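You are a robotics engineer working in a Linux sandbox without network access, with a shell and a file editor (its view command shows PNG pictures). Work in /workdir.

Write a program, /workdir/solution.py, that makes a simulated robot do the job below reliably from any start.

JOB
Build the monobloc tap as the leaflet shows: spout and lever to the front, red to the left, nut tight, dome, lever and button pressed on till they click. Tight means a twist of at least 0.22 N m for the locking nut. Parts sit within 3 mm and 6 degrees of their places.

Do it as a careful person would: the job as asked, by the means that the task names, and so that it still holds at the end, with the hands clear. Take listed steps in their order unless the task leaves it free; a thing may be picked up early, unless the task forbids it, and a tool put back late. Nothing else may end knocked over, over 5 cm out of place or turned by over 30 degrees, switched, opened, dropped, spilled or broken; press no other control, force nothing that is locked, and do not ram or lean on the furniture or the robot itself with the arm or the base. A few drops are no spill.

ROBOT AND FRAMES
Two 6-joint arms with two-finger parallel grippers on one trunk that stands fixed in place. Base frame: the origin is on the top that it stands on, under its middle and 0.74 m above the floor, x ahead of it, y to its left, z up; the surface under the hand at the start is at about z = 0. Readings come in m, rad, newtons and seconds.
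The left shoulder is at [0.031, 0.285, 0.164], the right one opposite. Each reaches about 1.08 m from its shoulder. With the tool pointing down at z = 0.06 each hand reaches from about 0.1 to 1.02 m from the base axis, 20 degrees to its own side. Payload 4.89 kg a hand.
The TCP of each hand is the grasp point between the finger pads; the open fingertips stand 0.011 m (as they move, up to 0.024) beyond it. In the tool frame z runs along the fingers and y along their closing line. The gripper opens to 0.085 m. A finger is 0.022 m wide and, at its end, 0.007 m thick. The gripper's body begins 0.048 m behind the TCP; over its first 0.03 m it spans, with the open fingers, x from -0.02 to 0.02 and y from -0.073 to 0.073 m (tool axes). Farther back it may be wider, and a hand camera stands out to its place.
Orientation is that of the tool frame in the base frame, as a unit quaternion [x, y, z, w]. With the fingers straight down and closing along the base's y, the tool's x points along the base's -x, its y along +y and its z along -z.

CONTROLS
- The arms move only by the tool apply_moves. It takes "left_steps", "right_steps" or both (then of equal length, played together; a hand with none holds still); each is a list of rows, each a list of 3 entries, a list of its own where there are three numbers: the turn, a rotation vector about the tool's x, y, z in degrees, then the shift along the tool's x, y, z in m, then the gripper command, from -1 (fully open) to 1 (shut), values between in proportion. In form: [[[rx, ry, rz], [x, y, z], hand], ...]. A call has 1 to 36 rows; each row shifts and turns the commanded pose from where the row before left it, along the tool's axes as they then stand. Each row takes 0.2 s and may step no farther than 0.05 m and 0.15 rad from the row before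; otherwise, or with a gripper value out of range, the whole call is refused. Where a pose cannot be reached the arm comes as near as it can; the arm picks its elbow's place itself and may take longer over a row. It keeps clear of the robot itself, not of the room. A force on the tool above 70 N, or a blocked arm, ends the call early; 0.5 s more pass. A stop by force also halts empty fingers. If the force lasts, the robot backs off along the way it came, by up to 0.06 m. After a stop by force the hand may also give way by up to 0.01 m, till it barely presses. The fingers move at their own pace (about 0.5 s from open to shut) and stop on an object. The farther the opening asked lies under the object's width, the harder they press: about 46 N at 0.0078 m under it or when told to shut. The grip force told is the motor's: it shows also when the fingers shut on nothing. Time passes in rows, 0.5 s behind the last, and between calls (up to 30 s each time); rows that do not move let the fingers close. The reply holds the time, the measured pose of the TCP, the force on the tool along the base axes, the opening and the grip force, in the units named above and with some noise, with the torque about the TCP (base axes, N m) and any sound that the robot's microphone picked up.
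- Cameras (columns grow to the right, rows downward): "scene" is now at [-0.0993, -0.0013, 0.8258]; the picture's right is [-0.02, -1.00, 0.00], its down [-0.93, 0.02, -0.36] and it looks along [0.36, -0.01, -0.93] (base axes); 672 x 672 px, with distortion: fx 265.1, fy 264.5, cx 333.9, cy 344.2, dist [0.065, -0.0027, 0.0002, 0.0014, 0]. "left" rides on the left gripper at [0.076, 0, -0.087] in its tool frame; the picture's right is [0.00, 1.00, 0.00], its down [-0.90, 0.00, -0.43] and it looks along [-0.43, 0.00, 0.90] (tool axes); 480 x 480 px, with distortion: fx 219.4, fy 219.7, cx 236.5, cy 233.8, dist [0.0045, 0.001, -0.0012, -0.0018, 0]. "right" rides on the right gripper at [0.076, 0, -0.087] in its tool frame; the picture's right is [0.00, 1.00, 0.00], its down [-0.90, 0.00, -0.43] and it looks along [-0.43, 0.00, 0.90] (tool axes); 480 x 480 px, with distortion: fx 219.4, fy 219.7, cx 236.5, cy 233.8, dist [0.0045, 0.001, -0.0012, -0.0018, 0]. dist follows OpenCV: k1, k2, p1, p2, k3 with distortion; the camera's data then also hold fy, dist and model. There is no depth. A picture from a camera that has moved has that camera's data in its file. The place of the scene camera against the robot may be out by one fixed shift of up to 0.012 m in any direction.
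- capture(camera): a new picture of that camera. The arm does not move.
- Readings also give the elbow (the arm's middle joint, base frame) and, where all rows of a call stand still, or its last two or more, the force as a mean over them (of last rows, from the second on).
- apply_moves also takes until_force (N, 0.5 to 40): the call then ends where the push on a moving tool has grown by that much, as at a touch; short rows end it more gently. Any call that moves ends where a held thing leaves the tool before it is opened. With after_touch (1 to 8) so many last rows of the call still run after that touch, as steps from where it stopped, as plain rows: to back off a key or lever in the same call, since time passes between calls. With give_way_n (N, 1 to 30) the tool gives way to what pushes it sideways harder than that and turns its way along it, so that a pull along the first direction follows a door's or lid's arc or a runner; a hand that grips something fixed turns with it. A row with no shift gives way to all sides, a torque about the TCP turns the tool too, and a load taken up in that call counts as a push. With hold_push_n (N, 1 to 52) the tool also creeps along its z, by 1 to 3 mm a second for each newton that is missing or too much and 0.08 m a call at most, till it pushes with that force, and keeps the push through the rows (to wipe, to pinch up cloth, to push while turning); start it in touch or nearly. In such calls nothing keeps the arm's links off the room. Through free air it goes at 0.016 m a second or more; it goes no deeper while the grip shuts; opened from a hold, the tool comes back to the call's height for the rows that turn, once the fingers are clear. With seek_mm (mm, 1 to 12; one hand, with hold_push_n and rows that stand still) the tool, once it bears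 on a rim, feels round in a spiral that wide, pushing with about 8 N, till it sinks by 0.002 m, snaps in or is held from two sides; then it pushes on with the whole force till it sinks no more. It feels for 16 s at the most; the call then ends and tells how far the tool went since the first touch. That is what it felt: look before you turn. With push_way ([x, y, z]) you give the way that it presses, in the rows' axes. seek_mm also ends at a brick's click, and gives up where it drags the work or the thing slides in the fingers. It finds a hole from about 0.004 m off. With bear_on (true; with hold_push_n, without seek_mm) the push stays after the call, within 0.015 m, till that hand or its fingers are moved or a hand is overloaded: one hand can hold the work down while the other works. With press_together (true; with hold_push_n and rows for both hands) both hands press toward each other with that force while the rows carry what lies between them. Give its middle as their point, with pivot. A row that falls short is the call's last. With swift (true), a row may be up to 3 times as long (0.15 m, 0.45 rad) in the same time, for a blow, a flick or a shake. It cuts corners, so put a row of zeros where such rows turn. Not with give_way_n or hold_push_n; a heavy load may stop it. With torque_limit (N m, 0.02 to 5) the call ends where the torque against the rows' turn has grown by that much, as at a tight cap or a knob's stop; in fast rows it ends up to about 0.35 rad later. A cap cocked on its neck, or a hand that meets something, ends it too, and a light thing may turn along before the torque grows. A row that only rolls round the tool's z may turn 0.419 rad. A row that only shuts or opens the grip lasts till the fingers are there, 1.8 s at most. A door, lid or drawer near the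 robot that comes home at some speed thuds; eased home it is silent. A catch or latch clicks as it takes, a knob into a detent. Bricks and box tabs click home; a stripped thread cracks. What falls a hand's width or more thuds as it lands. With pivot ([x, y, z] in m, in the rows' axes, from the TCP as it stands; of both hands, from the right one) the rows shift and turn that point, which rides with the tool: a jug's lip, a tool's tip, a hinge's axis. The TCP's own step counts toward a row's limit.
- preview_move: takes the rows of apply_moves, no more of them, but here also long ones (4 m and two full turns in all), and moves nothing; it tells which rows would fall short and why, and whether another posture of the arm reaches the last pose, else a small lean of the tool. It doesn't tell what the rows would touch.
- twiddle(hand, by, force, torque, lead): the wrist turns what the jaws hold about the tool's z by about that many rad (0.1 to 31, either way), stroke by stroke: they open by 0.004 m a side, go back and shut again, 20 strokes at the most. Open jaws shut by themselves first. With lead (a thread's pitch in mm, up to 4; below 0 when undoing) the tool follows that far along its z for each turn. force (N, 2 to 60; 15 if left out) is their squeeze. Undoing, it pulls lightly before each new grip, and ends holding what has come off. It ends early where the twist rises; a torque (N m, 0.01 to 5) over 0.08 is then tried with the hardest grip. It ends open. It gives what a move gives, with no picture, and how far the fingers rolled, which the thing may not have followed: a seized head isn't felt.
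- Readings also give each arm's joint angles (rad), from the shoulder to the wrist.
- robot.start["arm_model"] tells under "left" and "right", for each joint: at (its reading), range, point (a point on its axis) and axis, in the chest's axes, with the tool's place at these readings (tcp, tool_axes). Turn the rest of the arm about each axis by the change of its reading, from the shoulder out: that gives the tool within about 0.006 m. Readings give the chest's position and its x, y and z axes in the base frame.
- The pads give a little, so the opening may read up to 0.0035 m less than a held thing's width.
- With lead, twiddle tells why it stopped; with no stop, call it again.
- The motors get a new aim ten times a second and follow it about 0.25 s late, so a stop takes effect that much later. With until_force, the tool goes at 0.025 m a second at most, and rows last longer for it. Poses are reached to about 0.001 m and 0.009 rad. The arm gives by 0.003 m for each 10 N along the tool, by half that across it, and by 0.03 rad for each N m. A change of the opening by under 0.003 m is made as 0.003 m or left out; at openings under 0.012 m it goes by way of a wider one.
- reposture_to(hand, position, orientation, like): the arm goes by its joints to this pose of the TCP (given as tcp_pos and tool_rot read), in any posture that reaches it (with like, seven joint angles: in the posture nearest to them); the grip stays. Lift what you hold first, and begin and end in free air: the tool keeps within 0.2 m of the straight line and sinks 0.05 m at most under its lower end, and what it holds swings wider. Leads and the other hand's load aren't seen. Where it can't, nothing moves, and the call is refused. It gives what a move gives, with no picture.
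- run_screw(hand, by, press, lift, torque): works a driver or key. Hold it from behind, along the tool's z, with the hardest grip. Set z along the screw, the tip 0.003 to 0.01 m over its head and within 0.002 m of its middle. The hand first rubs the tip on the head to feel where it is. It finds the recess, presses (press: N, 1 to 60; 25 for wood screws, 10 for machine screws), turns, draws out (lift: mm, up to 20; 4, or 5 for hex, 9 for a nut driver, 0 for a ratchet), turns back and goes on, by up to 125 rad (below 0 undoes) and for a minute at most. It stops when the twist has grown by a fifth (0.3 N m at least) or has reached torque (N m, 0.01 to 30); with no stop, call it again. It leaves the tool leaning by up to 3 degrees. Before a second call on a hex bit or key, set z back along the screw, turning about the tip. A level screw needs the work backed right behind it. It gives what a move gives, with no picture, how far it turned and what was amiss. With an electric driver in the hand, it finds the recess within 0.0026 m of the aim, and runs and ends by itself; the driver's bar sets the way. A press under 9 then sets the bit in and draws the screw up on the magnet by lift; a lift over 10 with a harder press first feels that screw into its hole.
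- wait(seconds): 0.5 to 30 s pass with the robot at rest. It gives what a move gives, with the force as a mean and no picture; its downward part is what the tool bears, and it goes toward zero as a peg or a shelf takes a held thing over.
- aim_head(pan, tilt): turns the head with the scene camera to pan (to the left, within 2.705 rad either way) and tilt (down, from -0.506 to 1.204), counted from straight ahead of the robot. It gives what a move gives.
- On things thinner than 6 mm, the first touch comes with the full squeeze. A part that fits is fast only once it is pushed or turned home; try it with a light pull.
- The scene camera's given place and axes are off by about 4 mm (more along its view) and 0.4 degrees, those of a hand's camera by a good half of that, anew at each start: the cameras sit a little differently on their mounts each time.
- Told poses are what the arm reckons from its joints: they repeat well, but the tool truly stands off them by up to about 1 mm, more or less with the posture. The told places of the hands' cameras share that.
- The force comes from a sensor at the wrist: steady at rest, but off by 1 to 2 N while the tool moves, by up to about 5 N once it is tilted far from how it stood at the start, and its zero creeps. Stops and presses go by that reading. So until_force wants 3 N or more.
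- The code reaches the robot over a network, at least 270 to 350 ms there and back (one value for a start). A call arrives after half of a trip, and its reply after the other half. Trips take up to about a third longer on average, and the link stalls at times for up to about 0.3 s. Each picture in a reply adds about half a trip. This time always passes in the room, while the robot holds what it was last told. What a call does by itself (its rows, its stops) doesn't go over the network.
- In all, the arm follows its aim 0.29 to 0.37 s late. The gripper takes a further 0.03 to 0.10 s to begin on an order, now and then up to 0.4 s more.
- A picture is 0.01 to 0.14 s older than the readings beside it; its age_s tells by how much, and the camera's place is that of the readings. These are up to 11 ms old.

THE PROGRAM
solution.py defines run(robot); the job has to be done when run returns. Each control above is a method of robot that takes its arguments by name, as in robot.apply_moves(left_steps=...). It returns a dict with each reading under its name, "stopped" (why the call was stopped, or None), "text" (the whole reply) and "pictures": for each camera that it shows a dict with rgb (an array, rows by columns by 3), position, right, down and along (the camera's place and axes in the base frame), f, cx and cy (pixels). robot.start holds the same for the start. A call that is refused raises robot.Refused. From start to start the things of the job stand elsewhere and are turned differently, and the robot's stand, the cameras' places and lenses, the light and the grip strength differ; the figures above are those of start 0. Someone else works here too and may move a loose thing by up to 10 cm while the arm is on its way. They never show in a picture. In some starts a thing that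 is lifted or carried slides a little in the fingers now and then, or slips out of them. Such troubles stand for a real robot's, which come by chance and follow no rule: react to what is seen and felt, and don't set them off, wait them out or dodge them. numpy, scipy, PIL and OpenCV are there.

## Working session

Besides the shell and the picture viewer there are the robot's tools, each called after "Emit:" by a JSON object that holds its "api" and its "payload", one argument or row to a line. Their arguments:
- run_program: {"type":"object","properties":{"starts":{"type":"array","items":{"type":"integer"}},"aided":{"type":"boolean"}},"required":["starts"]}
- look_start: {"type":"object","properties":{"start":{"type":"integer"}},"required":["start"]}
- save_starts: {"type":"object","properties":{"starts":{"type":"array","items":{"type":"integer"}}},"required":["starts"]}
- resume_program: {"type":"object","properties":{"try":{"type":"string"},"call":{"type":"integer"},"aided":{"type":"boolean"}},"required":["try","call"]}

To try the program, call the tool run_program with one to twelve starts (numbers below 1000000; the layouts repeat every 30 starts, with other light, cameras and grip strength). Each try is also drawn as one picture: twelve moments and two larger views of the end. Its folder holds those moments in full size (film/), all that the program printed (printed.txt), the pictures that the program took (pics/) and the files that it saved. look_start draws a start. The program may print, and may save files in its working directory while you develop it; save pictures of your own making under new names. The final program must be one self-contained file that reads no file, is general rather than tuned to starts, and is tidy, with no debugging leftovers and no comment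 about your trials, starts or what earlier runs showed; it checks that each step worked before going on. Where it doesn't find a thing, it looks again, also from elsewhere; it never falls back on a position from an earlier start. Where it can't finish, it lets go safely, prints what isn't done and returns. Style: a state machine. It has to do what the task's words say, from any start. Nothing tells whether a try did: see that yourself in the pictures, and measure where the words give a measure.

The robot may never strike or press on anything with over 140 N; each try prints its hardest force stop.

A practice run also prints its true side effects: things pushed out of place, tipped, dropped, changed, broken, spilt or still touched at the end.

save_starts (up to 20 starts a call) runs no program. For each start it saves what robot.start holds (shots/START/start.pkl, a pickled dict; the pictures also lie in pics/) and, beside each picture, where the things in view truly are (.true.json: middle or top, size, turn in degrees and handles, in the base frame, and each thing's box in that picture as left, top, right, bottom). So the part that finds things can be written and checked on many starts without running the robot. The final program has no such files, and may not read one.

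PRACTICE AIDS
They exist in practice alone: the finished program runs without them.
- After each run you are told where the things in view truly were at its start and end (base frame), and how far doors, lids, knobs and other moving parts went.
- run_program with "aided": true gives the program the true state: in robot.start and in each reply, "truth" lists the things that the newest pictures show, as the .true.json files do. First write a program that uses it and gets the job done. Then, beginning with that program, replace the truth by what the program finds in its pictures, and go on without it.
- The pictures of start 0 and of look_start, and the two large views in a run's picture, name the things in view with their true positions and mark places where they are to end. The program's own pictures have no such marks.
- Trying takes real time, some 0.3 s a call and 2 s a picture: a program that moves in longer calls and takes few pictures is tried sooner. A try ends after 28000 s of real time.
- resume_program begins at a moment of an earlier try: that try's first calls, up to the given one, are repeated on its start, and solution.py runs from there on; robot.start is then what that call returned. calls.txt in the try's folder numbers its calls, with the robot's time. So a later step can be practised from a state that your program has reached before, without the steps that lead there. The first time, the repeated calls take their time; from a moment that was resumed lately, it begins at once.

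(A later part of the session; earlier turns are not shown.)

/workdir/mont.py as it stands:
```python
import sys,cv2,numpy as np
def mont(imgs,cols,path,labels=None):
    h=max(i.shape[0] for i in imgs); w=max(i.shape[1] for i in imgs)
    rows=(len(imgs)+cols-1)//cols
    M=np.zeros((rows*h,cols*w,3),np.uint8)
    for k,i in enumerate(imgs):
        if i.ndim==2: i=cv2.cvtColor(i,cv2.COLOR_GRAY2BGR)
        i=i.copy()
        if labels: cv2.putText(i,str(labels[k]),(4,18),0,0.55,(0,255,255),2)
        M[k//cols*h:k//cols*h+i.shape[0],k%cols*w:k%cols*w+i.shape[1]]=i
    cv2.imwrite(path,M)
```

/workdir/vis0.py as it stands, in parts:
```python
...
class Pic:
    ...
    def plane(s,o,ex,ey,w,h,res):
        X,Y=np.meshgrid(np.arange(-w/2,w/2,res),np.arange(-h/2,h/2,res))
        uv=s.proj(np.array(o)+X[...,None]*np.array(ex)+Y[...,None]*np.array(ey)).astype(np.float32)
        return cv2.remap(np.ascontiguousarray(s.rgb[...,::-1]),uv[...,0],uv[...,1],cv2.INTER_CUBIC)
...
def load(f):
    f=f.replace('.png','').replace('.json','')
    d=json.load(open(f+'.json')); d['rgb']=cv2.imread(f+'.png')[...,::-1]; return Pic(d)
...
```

View /workdir/v/a.png

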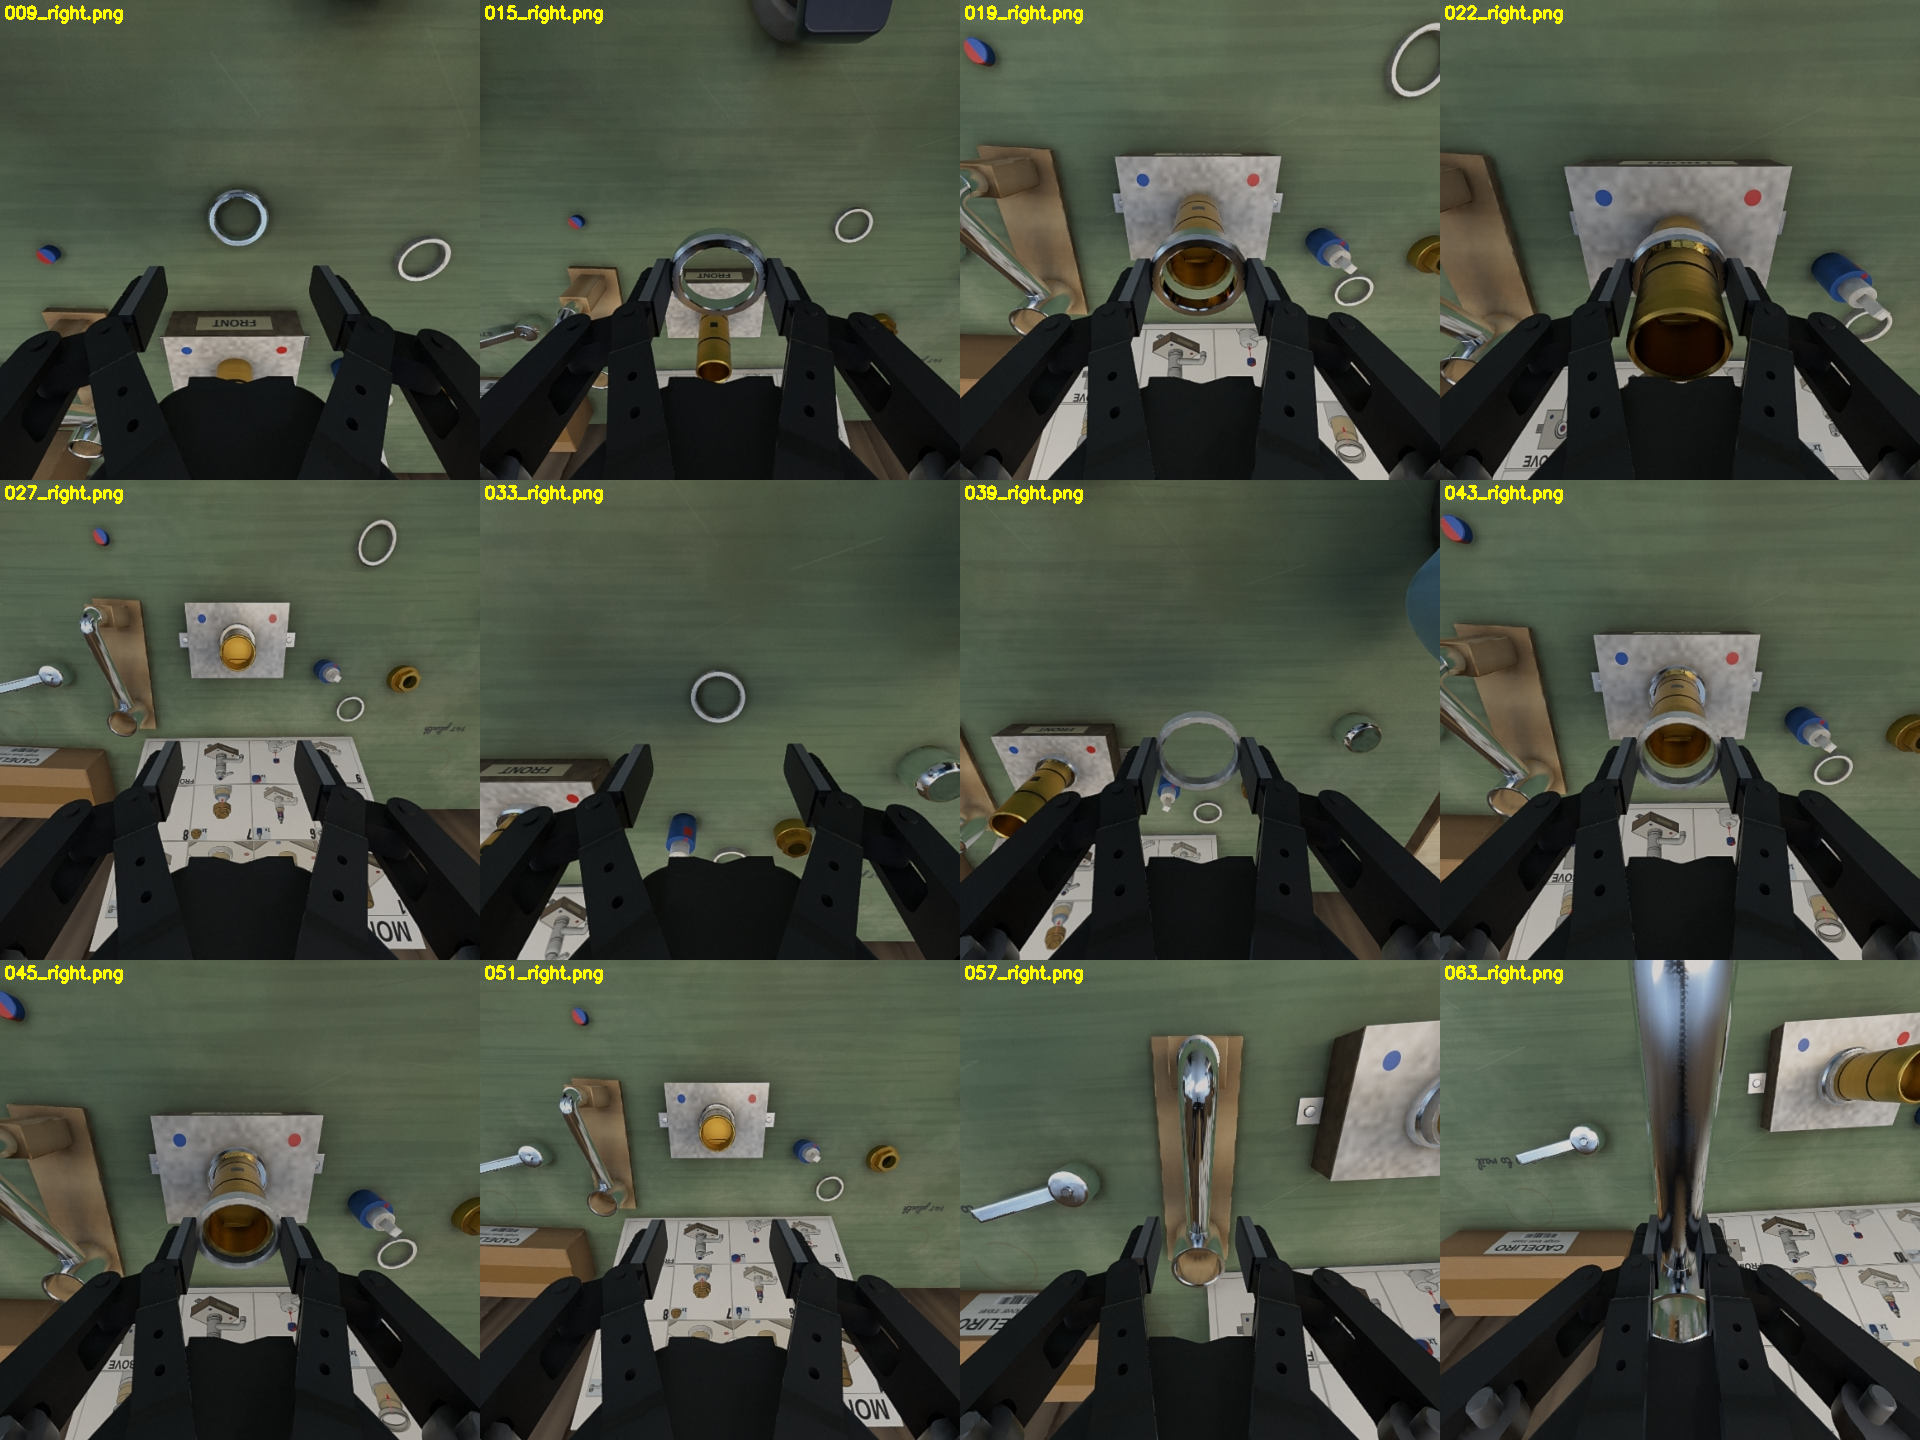

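View /workdir/v/b.png

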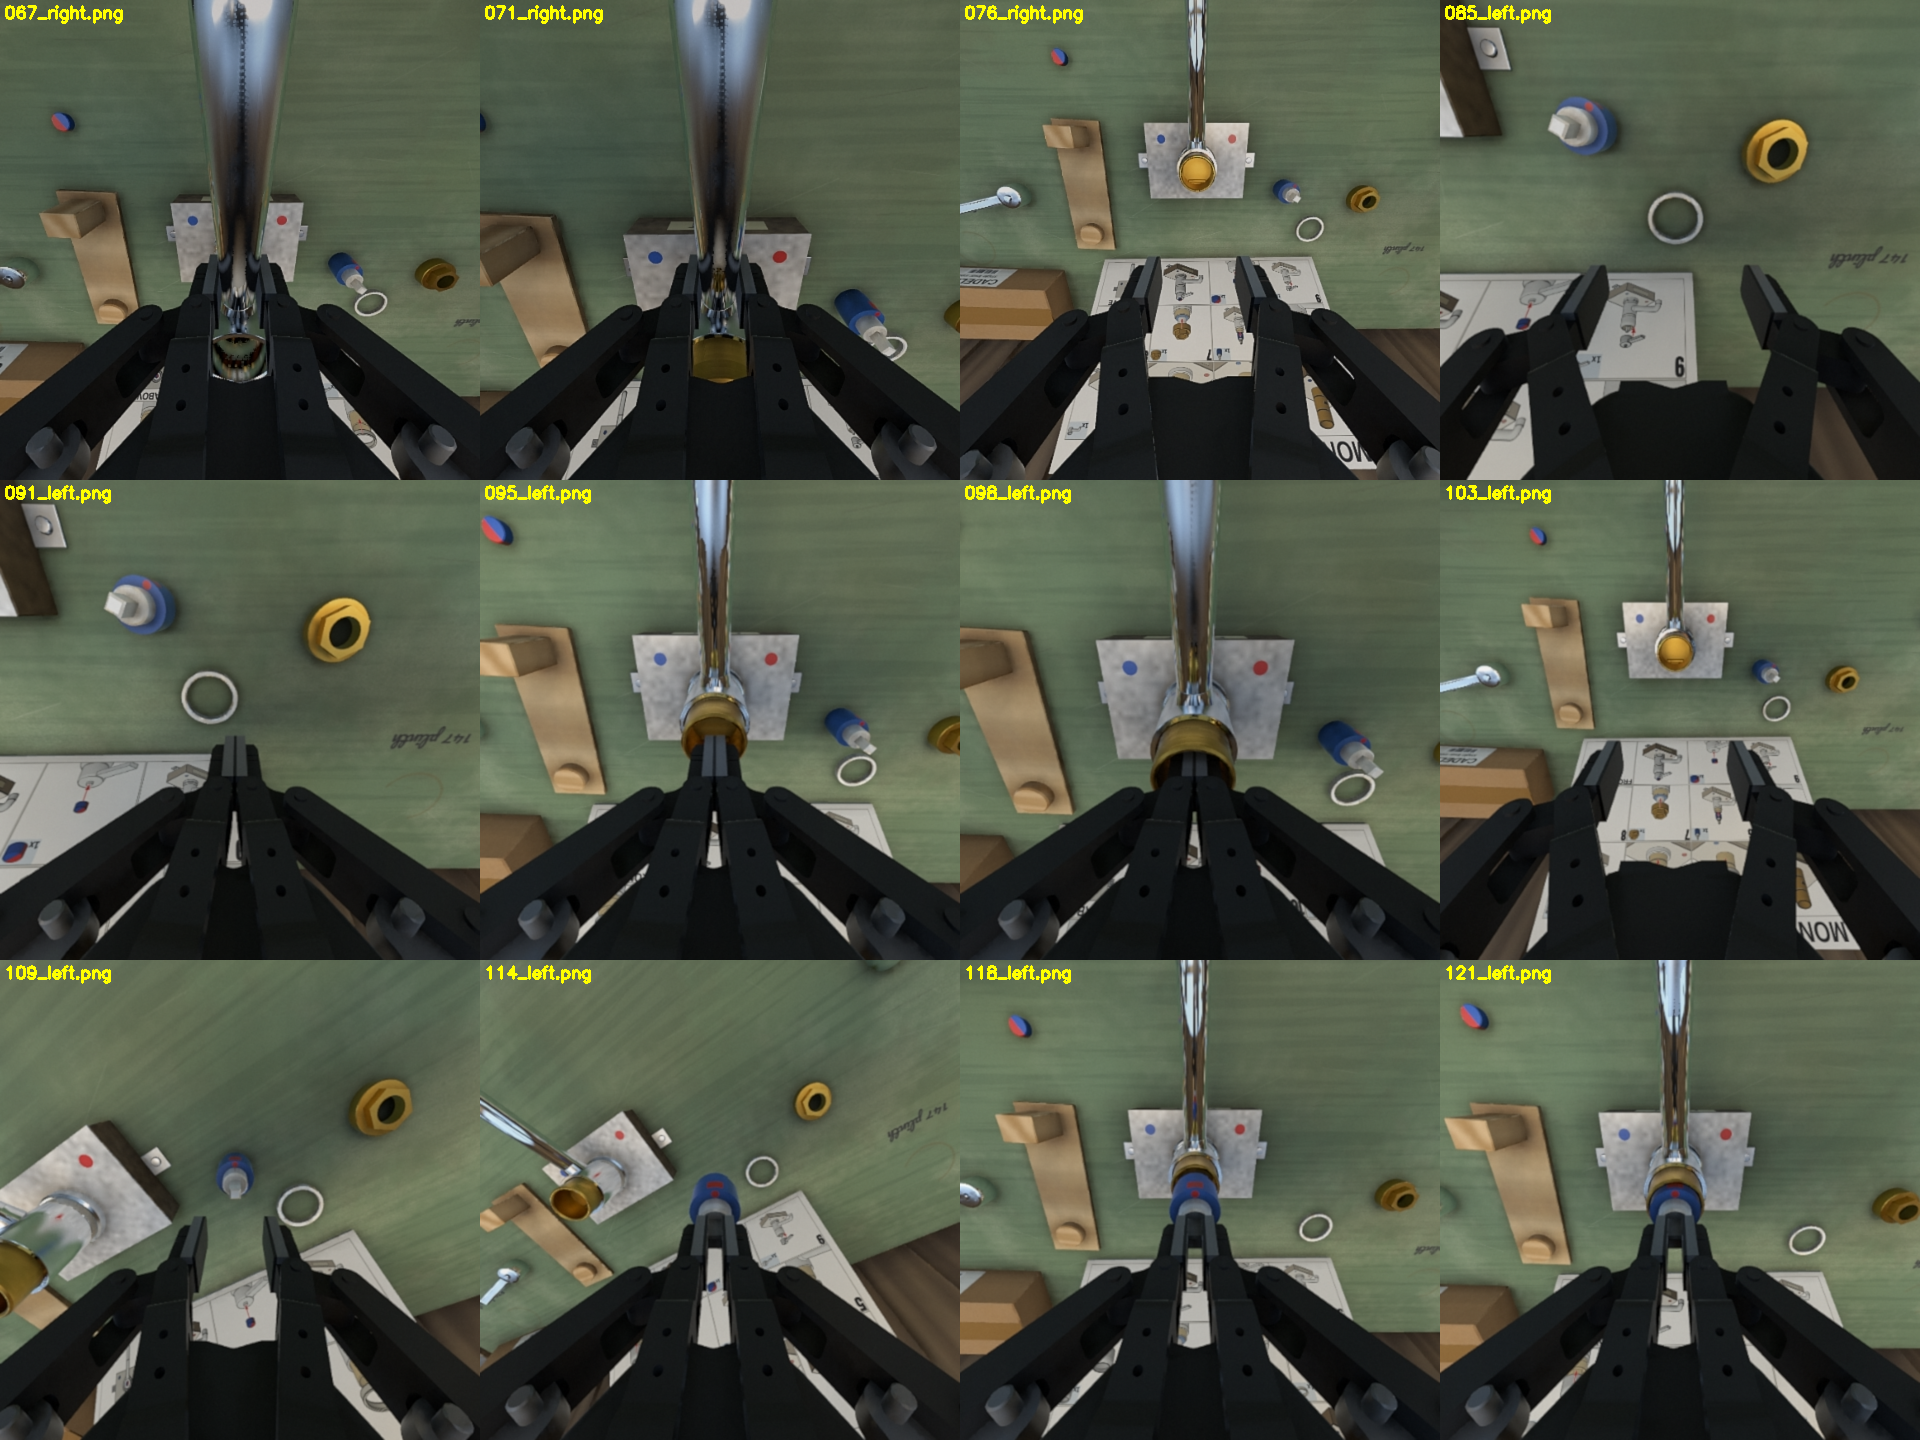

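```bash
cd /workdir && cat runs/011_start8/pics/009_right.json; echo; cat shots/3/pics/000_scene.true.json | head -c 2500; echo; python3 - <<'E'
import json,glob,pickle,collections,numpy as np
Z=collections.defaultdict(list)
for s in range(40):
    d=json.load(open(f'shots/{s}/pics/000_scene.true.json'))
    for t in (d if isinstance(d,list) else d.get('things',d)):
        Z[t['name']].append([t['centre'][2],*t['size'],t.get('tilt',0)])
for k,v in Z.items():
    v=np.array(v); print(k,len(v),v.min(0),v.max(0))
o=pickle.load(open('shots/3/start.pkl','rb'))
print({k:v for k,v in o.items() if k not in('pictures','text','arm_model')})
print({k:v for k,v in o['pictures']['left'].items() if k!='rgb'})
E
```

```text
{"position": [0.1289, -0.0819, 0.1986], "right": [-0.0, 1.0, -0.0004], "down": [0.9026, 0.0002, 0.4306], "along": [0.4306, -0.0003, -0.9026], "f": 219.4, "cx": 236.5, "cy": 233.8, "fy": 219.7, "dist": [0.0045, 0.001, -0.0012, -0.0018, 0], "model": "radial", "age_s": 0.03}
{"time_s": 0.0, "things": [{"name": "chrome base ring", "centre": [0.362, 0.127, 0.005], "size": [0.057, 0.057, 0.01], "yaw": -136.0, "tilt": 0, "foot_top_z": [0.0, 0.01], "box": [310, 314, 325, 328]}, {"name": "bearing ring", "centre": [0.407, 0.277, 0.004], "size": [0.051, 0.051, 0.008], "yaw": -154.0, "tilt": 0, "foot_top_z": [0.0, 0.008], "box": [273, 301, 287, 313]}, {"name": "bearing ring", "centre": [0.189, -0.026, 0.004], "size": [0.051, 0.051, 0.008], "yaw": -168.0, "tilt": 0, "foot_top_z": [0.0, 0.008], "box": [347, 363, 362, 377]}, {"name": "swivel spout", "centre": [0.333, -0.191, 0.028], "size": [0.051, 0.204, 0.093], "yaw": 27.0, "tilt": 19, "foot_top_z": [-0.049, 0.105], "box": [375, 324, 432, 352]}, {"name": "tap cartridge", "centre": [0.37, -0.018, 0.033], "size": [0.035, 0.035,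 0.066], "yaw": -164.0, "tilt": 0, "foot_top_z": [0.0, 0.066], "box": [351, 314, 362, 328]}, {"name": "locking nut", "centre": [0.319, 0.269, 0.013], "size": [0.047, 0.047, 0.026], "yaw": -72.0, "tilt": 0, "foot_top_z": [0.0, 0.026], "box": [270, 320, 284, 334]}, {"name": "chrome dome", "centre": [0.297, 0.39, 0.018], "size": [0.053, 0.053, 0.035], "yaw": 180.0, "tilt": 0, "foot_top_z": [0.0, 0.035], "box": [234, 319, 251, 335]}, {"name": "tap lever", "centre": [0.395, -0.344, 0.018], "size": [0.04, 0.113, 0.036], "yaw": -116.0, "tilt": 0, "foot_top_z": [0.0, 0.036], "box": [441, 314, 458, 337]}, {"name": "red and blue button", "centre": [0.113, -0.168, 0.005], "size": [0.018, 0.018, 0.009], "yaw": 2.0, "tilt": 0, "foot_top_z": [0.0, 0.009], "box": [392, 394, 399, 400]}, {"name": "leaflet", "centre": [0.564, 0.015, 0.133], "size": [0.42, 0.193, 0.265], "yaw": -90.0, "tilt": 0, "foot_top_z": [0.0, 0.265], "box": [295, 207, 429, 307]}, {"name": "mixer tap carton", "centre": [0.555, -0.415, 0.035], "size": [0.3, 0.13, 0.07], "yaw": -93.0, "tilt": 0, "foot_top_z": [0.0, 0.07], "box": [422, 263, 519, 315]}, {"name": "spout rest", "centre": [0.313, -0.185, 0.031], "size": [0.072, 0.226, 0.061], "yaw": -90.0, "tilt": 0, "foot_top_z": [0.0, 0.061], "box": [390, 315, 412, 375]}]}
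chrome base ring 39 [0.005 0.057 0.057 0.01  0.   ] [0.005 0.057 0.057 0.01  0.   ]
bearing ring 78 [0.004 0.051 0.051 0.008 0.   ] [0.004 0.051 0.051 0.008 0.   ]
swivel spout 40 [0.028 0.051 0.204 0.093 0.   ] [ 0.056  0.051  0.204  0.093 22.   ]
tap cartridge 40 [0.033 0.035 0.035 0.066 0.   ] [0.033 0.035 0.035 0.066 0.   ]
locking nut 40 [0.013 0.047 0.047 0.026 0.   ] [0.013 0.047 0.047 0.026 0.   ]
chrome dome 40 [0.018 0.053 0.053 0.035 0.   ] [0.018 0.053 0.053 0.035 0.   ]
tap lever 40 [0.018 0.04  0.113 0.036 0.   ] [0.018 0.04  0.113 0.036 0.   ]
red and blue button 40 [0.005 0.018 0.018 0.009 0.   ] [0.005 0.018 0.018 0.009 0.   ]
leaflet 40 [0.133 0.42  0.193 0.265 0.   ] [0.133 0.42  0.193 0.265 0.   ]
spout rest 33 [0.031 0.072 0.226 0.061 0.   ] [0.031 0.072 0.226 0.061 0.   ]
mixer tap carton 13 [0.035 0.3   0.13  0.07  0.   ] [0.035 0.3   0.13  0.07  0.   ]
{'stopped': None, 'time_s': 0.0, 'left_tcp_pos': [0.4711, 0.3044, 0.3228], 'left_tool_rot': [0.0, 1.0, 0.0, 0.0], 'left_force': [0.0, 0.0, 0.0], 'left_wrist_torque': [0.0, 0.0, 0.0], 'left_gripper_width': 0.0851, 'left_grasp_force': 0.1, 'left_joint angles': [-0.045, -0.204, 0.0, 1.815, 1.611, 1.571, -0.045], 'left_elbow': [-0.026, 0.409, 0.58], 'right_tcp_pos': [0.5383, -0.1584, 0.3733], 'right_tool_rot': [0.0, 1.0, 0.0, 0.0], 'right_force': [0.0, 0.0, 0.0], 'right_wrist_torque': [0.0, 0.0, 0.0], 'right_gripper_width': 0.0851, 'right_grasp_force': 0.0, 'right_joint angles': [0.251, 0.087, 0.0, 1.412, 1.499, 1.571, 0.251], 'right_elbow': [0.0939, -0.4042, 0.5871], 'chest position': [0.0, -0.0, 0.1641], 'chest axes': [[1.0, 0.0, 0.0], [0.0, 1.0, 0.0], [0.0, 0.0, 1.0]], 'head pan, tilt': [0.129, 1.143]}
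{'position': array([0.3953, 0.304 , 0.4105]), 'right': array([-1.3e-03,  1.0e+00, -7.0e-04]), 'down': array([0.9029, 0.0014, 0.43  ]), 'along': array([ 4.300e-01, -1.000e-04, -9.029e-01]), 'f': 219.4, 'cx': 236.5, 'cy': 233.8, 'fy': 219.7, 'dist': array([ 0.0045,  0.001 , -0.0012, -0.0018,  0.    ]), 'model': 'radial', 'age_s': 0.023}
```

```bash
cd /workdir && python3 - <<'E'
from vis0 import *
ims=[]
for s in range(0,20):
    p=load(f'shots/{s}/pics/000_scene.png')
    ims.append(p.plane([0.36,0,0],[0,-1,0],[-1,0,0],1.5,0.9,0.0031))
mont(ims,4,'v/a.png',list(range(20)))
E
```

```text
(no output)
```

View /workdir/v/a.png

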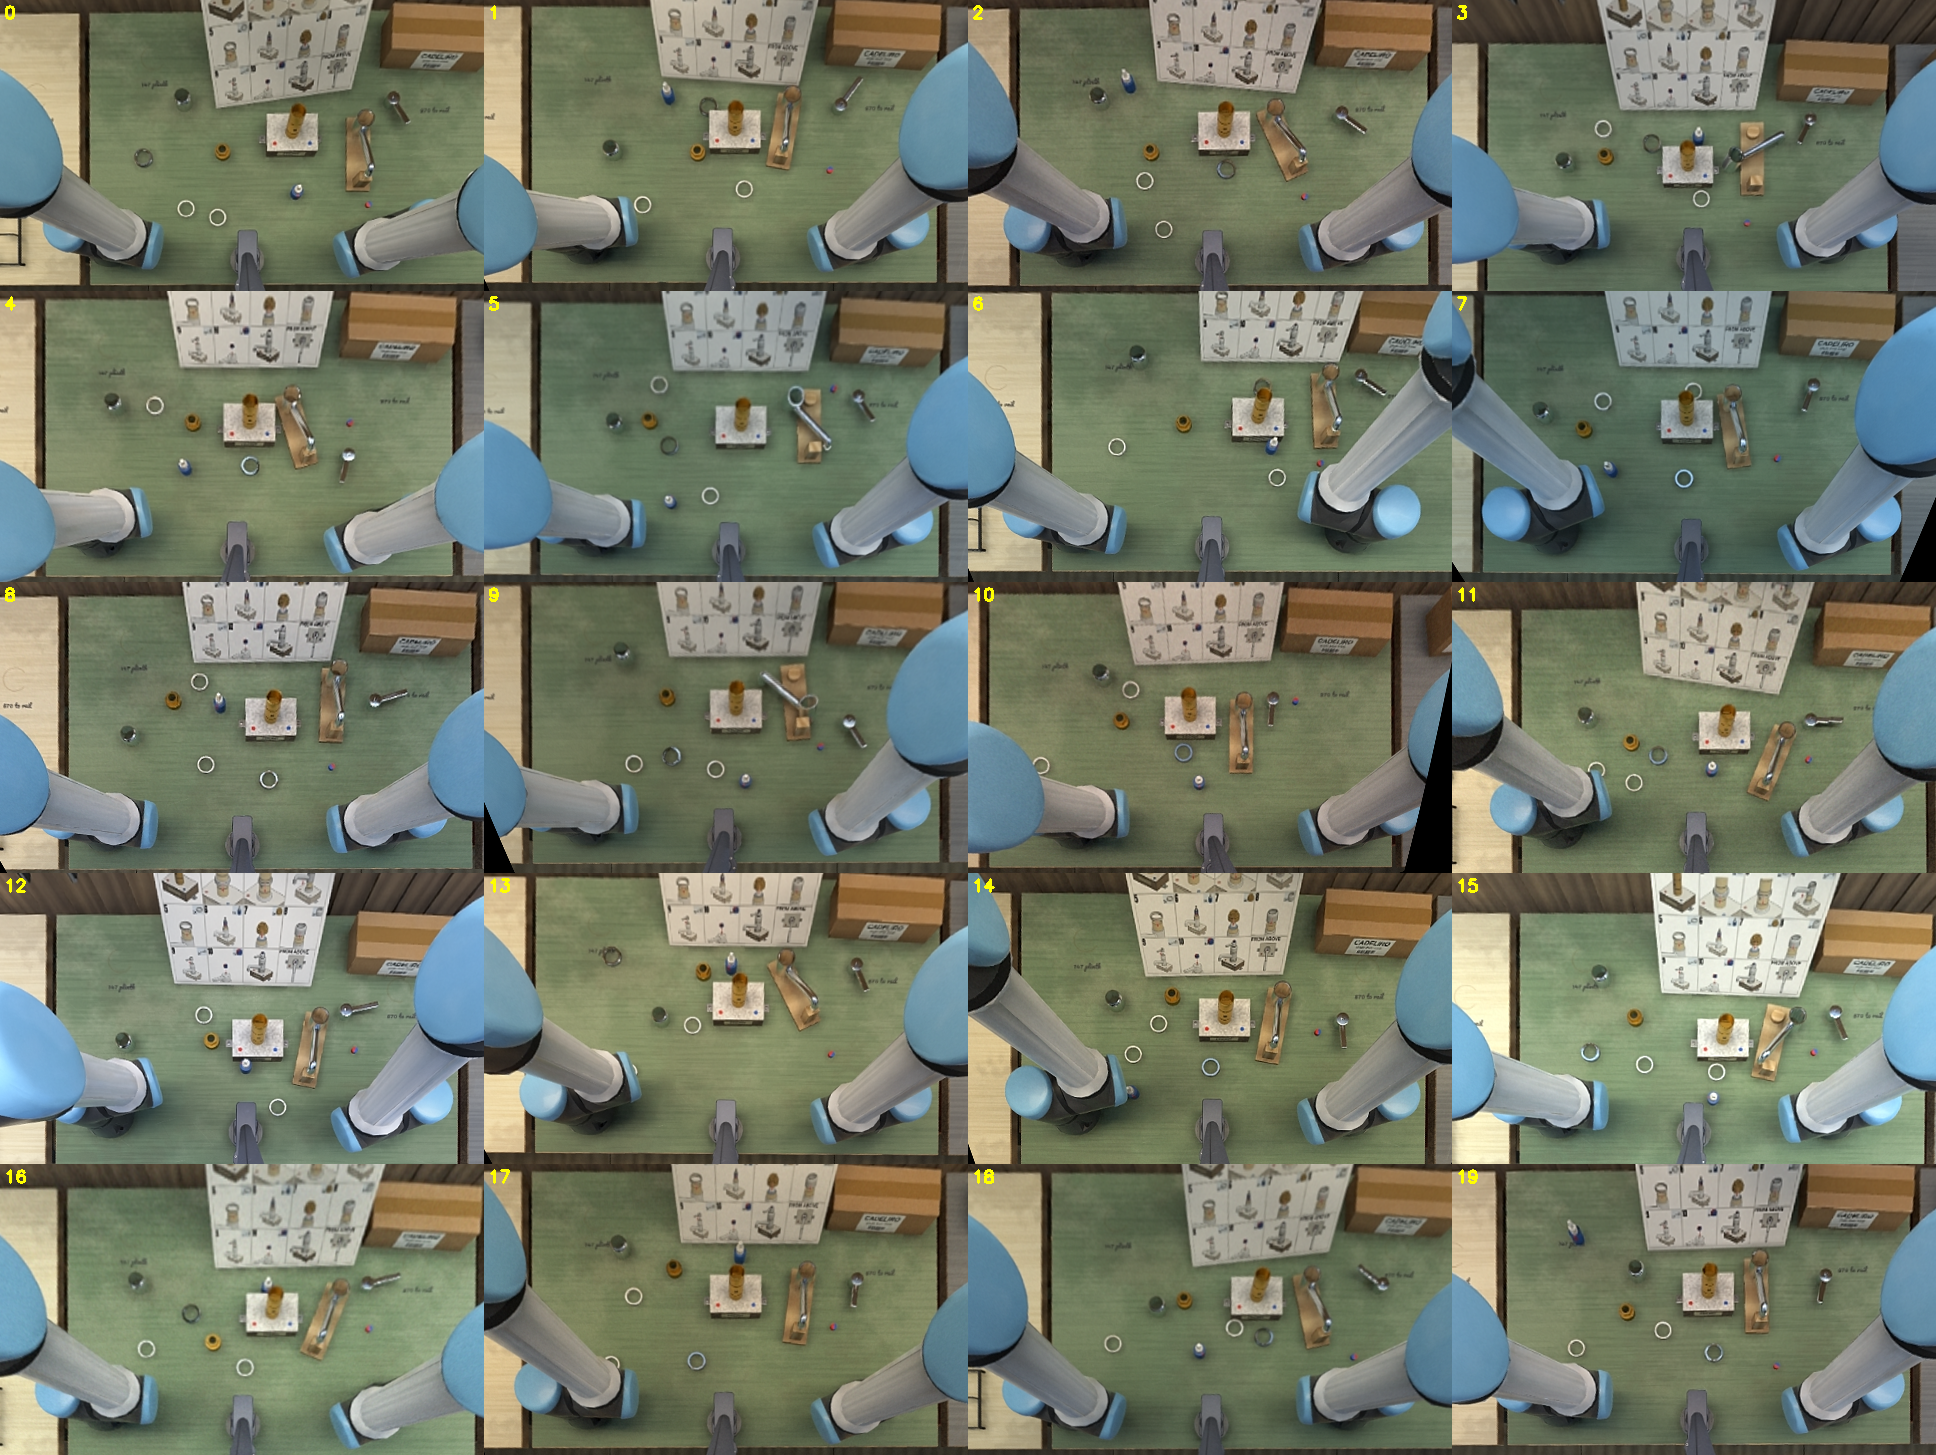

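```bash
mkdir -p /workdir/src /workdir/dev && cd /workdir && cat > src/00_head.py <<'E'
"""Builds the monobloc tap: finds each part with the cameras, fits it on the body and checks it.

Lengths are in metres and angles in radians unless a name or a docstring says otherwise.
A pose is a 4 x 4 matrix in the robot's base frame.
"""
import itertools
from dataclasses import dataclass, field

import cv2
import numpy as np
from scipy.spatial import cKDTree
from scipy.spatial.transform import Rotation

MM = 0.001
DEG = np.pi / 180
X, Y, UP = np.eye(3)


# ---------------------------------------------------------------- geometry

def unit(v):
    return v / (np.linalg.norm(v, axis=-1, keepdims=True) + 1e-12)


def dot(a, b):
    return np.einsum('...i,...i->...', a, b)


def wrap(angle, period=2 * np.pi):
    return (angle + period / 2) % period - period / 2


def frame(rotation=np.eye(3), origin=np.zeros(3)):
    """Poses from rotations and origins, either of which may be a stack."""
    rotation, origin = np.asarray(rotation, float), np.asarray(origin, float)
    pose = np.zeros(np.broadcast_shapes(rotation.shape[:-2], origin.shape[:-1]) + (4, 4))
    pose[..., :3, :3], pose[..., :3, 3], pose[..., 3, 3] = rotation, origin, 1
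    return pose


def shift(x=0.0, y=0.0, z=0.0):
    return frame(origin=[x, y, z])


def turn(axis, angle):
    return frame(Rotation.from_rotvec(np.multiply.outer(angle, axis)).as_matrix())


def moved(pose, offset):
    """The pose shifted along the base axes."""
    return frame(pose[..., :3, :3], pose[..., :3, 3] + offset)


def carry(pose, points):
    return points @ pose[:3, :3].T + pose[:3, 3]


def inverse(pose):
    return np.linalg.inv(pose)


def rotation_between(a, b):
    """The rotation vector that takes pose a to pose b, along the axes of a."""
    return Rotation.from_matrix(np.swapaxes(a[..., :3, :3], -1, -2) @ b[..., :3, :3]).as_rotvec()


def distance(a, b):
    return np.linalg.norm(a[..., :3, 3] - b[..., :3, 3], axis=-1)


def heading(pose):
    return np.arctan2(pose[1, 0], pose[0, 0])


def tilt(pose):
    return np.arccos(np.clip(pose[2, 2], -1, 1))


def capsule_gaps(centres, radii, ends, capsule_radii):
    """For each of N postures, the gap of each of K balls to the nearest of C capsules."""
    start, span = ends[:, None, :, 0], ends[:, None, :, 1] - ends[:, None, :, 0]
    offset = centres[:, :, None] - start
    along = np.clip(dot(offset, span) / (dot(span, span) + 1e-12), 0, 1)
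    return (np.linalg.norm(offset - along[..., None] * span, axis=-1) - capsule_radii).min(axis=2) - radii


E
cat > src/20_arm.py <<'E'
# ---------------------------------------------------------------- the arms as bodies

FULL_OPENING = 0.085
PAD_HALF_WIDTH = 0.011
HAND_DOWN = frame(np.diag([-1.0, 1.0, -1.0]))
SHOULDER = np.array([0.06, 0.42, 0.164])
JOINT_RANGE = np.array([[-2.9, 2.9], [-1.6, 1.9], [0.15, 2.8], [-1.1, 4.7], [0.25, 2.89], [-2.95, 2.95]])
MAST = np.array([[[[0.028, 0, 0], [-0.228, 0, 0.83]], [[0, 0, 0], [0, 0, 0.02]]]]), np.array([0.01, 0.03])
SELF_MARGIN = 0.03


def tip_reach(opening):
    """How far the fingertips stand beyond the TCP."""
    return np.sqrt(0.0571 ** 2 - (opening / 2 - 0.0049) ** 2) - 0.032


def hand_balls(opening):
    """Centres in the tool frame and radii of balls that cover the hand."""
    tip, half = tip_reach(opening), opening / 2
    finger = [(x, half + 0.0035, tip - back, 0.004)
              for x in (-0.007, 0, 0.007) for back in (0.004, 0.011, 0.018, 0.026, 0.034)]
    finger += [(0, half + 0.012, tip - 0.036, 0.011), (0, half + 0.017, tip - 0.052, 0.015),
               (0, half / 2 + 0.034, -0.055, 0.016), (0, 0.052, -0.082, 0.021), (0, 0.022, -0.068, 0.02)]
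    balls = finger + [(x, -y, z, r) for x, y, z, r in finger]
    balls += [(0, 0, -0.068, 0.02), (0, 0, -0.11, 0.04), (0, 0, -0.145, 0.04), (0, 0, -0.18, 0.04),
              (0.08, 0, -0.102, 0.026), (0.05, 0, -0.112, 0.02), (-0.04, 0, -0.105, 0.025)]
    balls = np.array(balls)
    return balls[:, :3], balls[:, 3]


class Posture:
    """Joint angles and link capsules of one arm for a stack of tool poses."""

    RADII = np.array([0.075, 0.06, 0.06, 0.05, 0.055, 0.038, 0.04, 0.04, 0.04])

    def __init__(self, side, poses):
        self.poses = poses = poses.reshape(-1, 4, 4)
        flip = np.array([1, side, 1])
        x, z = poses[:, :3, 0] * flip, poses[:, :3, 2] * flip
        wrist = poses[:, :3, 3] * flip - 0.242 * z
        reach = wrist - SHOULDER
        offset = 0.134 / np.hypot(reach[:, 0], reach[:, 1])
        swing = np.arctan2(-reach[:, 1], reach[:, 0]) - np.arcsin(np.minimum(offset, 1))
        out = np.column_stack([np.cos(swing), -np.sin(swing), 0 * swing])
        across = np.cross(UP, out)

        def in_plane(angle):
            return np.sin(angle)[:, None] * out + np.cos(angle)[:, None] * UP

        pitch = np.arctan2(-dot(z, out), -z[:, 2])
        link = in_plane(pitch + np.pi / 2)
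        ahead, above = dot(reach - 0.1 * link, out), (reach - 0.1 * link)[:, 2]
        fold = np.arccos(np.clip((ahead ** 2 + above ** 2 - 0.425 ** 2 - 0.392 ** 2) / (2 * 0.425 * 0.392), -1, 1))
        lift = np.arctan2(ahead, above) - np.arctan2(0.392 * np.sin(fold), 0.425 + 0.392 * np.cos(fold))
        sideways = np.cross(z, link)
        self.roll = np.arctan2(dot(x, sideways), -dot(x, link))
        self.roll_axes = -link * flip, sideways * flip
        self.joints = np.column_stack([swing, lift, fold, lift + fold - pitch, np.arccos(-dot(z, across)), self.roll])
        self.reachable = (offset < 0.9) & np.all(
            (self.joints > JOINT_RANGE[:, 0]) & (self.joints < JOINT_RANGE[:, 1]), axis=1)

        shoulder = SHOULDER + 0 * out
        elbow = shoulder + 0.425 * in_plane(lift)
        fore = elbow + 0.392 * in_plane(lift + fold)
        self.links = np.array([
            (shoulder - 0.164 * UP, shoulder - 0.12 * UP), (shoulder - 0.1 * UP, shoulder + 0.02 * UP),
            (shoulder - 0.038 * across, shoulder - 0.158 * across), (shoulder - 0.138 * across, elbow - 0.138 * across),
            (elbow - 0.027 * across, elbow - 0.147 * across), (elbow - 0.007 * across, fore - 0.007 * across),
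            (fore + 0.013 * across, fore - 0.127 * across), (wrist - 0.11 * link, wrist + 0.01 * link),
            (wrist - 0.02 * z, wrist + 0.06 * z)]).transpose(2, 0, 1, 3) * flip

    def link_balls(self, first, last):
        """Balls strung along some of the links."""
        ends = self.links[:, first:last + 1]
        share = np.linspace(0, 1, 6)[:, None]
        centres = ends[:, :, None, 0] * (1 - share) + ends[:, :, None, 1] * share
        return centres.reshape(len(ends), -1, 3), np.repeat(self.RADII[first:last + 1], len(share))

    def place(self, points):
        """Points of the tool frame, in the base frame for each posture."""
        return np.einsum('nij,kj->nki', self.poses[:, :3, :3], points) + self.poses[:, None, :3, 3]


def glide(side, start, goal, stride, arc=False):
    """Tool poses from start to goal, one for each row, with the wrist rolling evenly inside its range."""
    rolls = Posture(side, np.array([start, goal])).roll
    foot = complex(SHOULDER[0], side * SHOULDER[1])

    def at(share):
        share = share[:, None]
        origin = start[:3, 3] * (1 - share) + goal[:3, 3] * share
        if arc:
            a, b = complex(*start[:2, 3]) - foot, complex(*goal[:2, 3]) - foot
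            spot = foot + a * (b / a) ** share[:, 0]
            origin[:, 0], origin[:, 1] = spot.real, spot.imag
        z = unit(start[:3, 2] * (1 - share) + goal[:3, 2] * share)
        roll = rolls[0] * (1 - share) + rolls[1] * share
        zero, quarter = Posture(side, frame(np.stack([z, z, z], axis=-1), origin)).roll_axes
        x = zero * np.cos(roll) + quarter * np.sin(roll)
        return frame(np.stack([x, np.cross(z, x), z], axis=-1), origin)

    fine = np.linspace(0, 1, 61)
    poses = at(fine)
    rows = np.maximum(distance(poses[:-1], poses[1:]) / stride,
                      np.linalg.norm(rotation_between(poses[:-1], poses[1:]), axis=1) / 0.13)
    rows = np.concatenate([[0], np.cumsum(rows + 1e-9)])
    return at(np.interp(np.linspace(0, rows[-1], int(np.ceil(rows[-1])) + 1)[1:], rows, fine))


E
python3 - <<'E'
exec(open('/workdir/src/00_head.py').read()); exec(open('/workdir/src/20_arm.py').read())
import pickle
for w in (.085,.07,.057,.05,.035,.018,0): print(w,round(tip_reach(w),4))
for s in (0,3,7):
    o=pickle.load(open(f'/workdir/shots/{s}/start.pkl','rb'))
    for n,sg in (('left',1),('right',-1)):
        T=frame(Rotation.from_quat(o[n+'_tool_rot']).as_matrix(),o[n+'_tcp_pos'])
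        P=Posture(sg,T); print(P.joints.round(3),o[n+'_joint angles'],P.reachable)
        G=moved(turn(UP,2.0)@turn(Y,0.4)@HAND_DOWN,[0.3,0,0.1])
        for arc in (0,1):
            p=glide(sg,T,G,0.04,arc); print(len(p),np.abs(p[-1]-G).max(),distance(p[:-1],p[1:]).max(),np.linalg.norm(rotation_between(p[:-1],p[1:]),axis=1).max())
E
```

```text
0.085 0.011
0.07 0.0165
0.057 0.02
0.05 0.0214
0.035 0.0237
0.018 0.025
0 0.0249
[[0.213 0.049 1.43  1.478 1.571 0.213]] [0.213, 0.049, 0.0, 1.429, 1.478, 1.571, 0.213] [ True]
16 1.1713963132820027e-12 0.02815803755221743 0.1274915604049367
16 1.1713963132820027e-12 0.026381581221059262 0.12747862165107238
[[ 0.355 -0.041  1.499  1.46   1.571  0.355]] [0.354, -0.04, 0.0, 1.497, 1.459, 1.571, 0.354] [ True]
16 1.3369305662536135e-12 0.02259206245267005 0.12748820977165523
16 1.3369305662536135e-12 0.022382707808658867 0.12748586085051936
[[-0.045 -0.204  1.814  1.61   1.571 -0.045]] [-0.045, -0.204, 0.0, 1.815, 1.611, 1.571, -0.045] [ True]
16 1.1713963132820027e-12 0.02758351609438478 0.12749485416363107
16 1.1713963132820027e-12 0.02985673579636245 0.1274887014970564
[[0.252 0.088 1.411 1.499 1.571 0.252]] [0.251, 0.087, 0.0, 1.412, 1.499, 1.571, 0.251] [ True]
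16 1.3369305662536135e-12 0.026152060732682048 0.1274808479069827
16 1.3369305662536135e-12 0.02585909822309026 0.12747380698726477
[[-0.371  0.112  1.558  1.67   1.571 -0.371]] [-0.372, 0.112, 0.0, 1.557, 1.669, 1.571, -0.372] [ True]
17 1.1713963132820027e-12 0.03956994818184767 0.1286371644997674
17 1.1713963132820027e-12 0.038114919572478326 0.12209569767484744
[[0.385 0.236 1.231 1.467 1.571 0.385]] [0.384, 0.236, 0.0, 1.232, 1.468, 1.571, 0.386] [ True]
16 1.3369305662536135e-12 0.025500602161348696 0.1274835435312171
16 1.3369305662536135e-12 0.025593328517792467 0.12747507905867775
```

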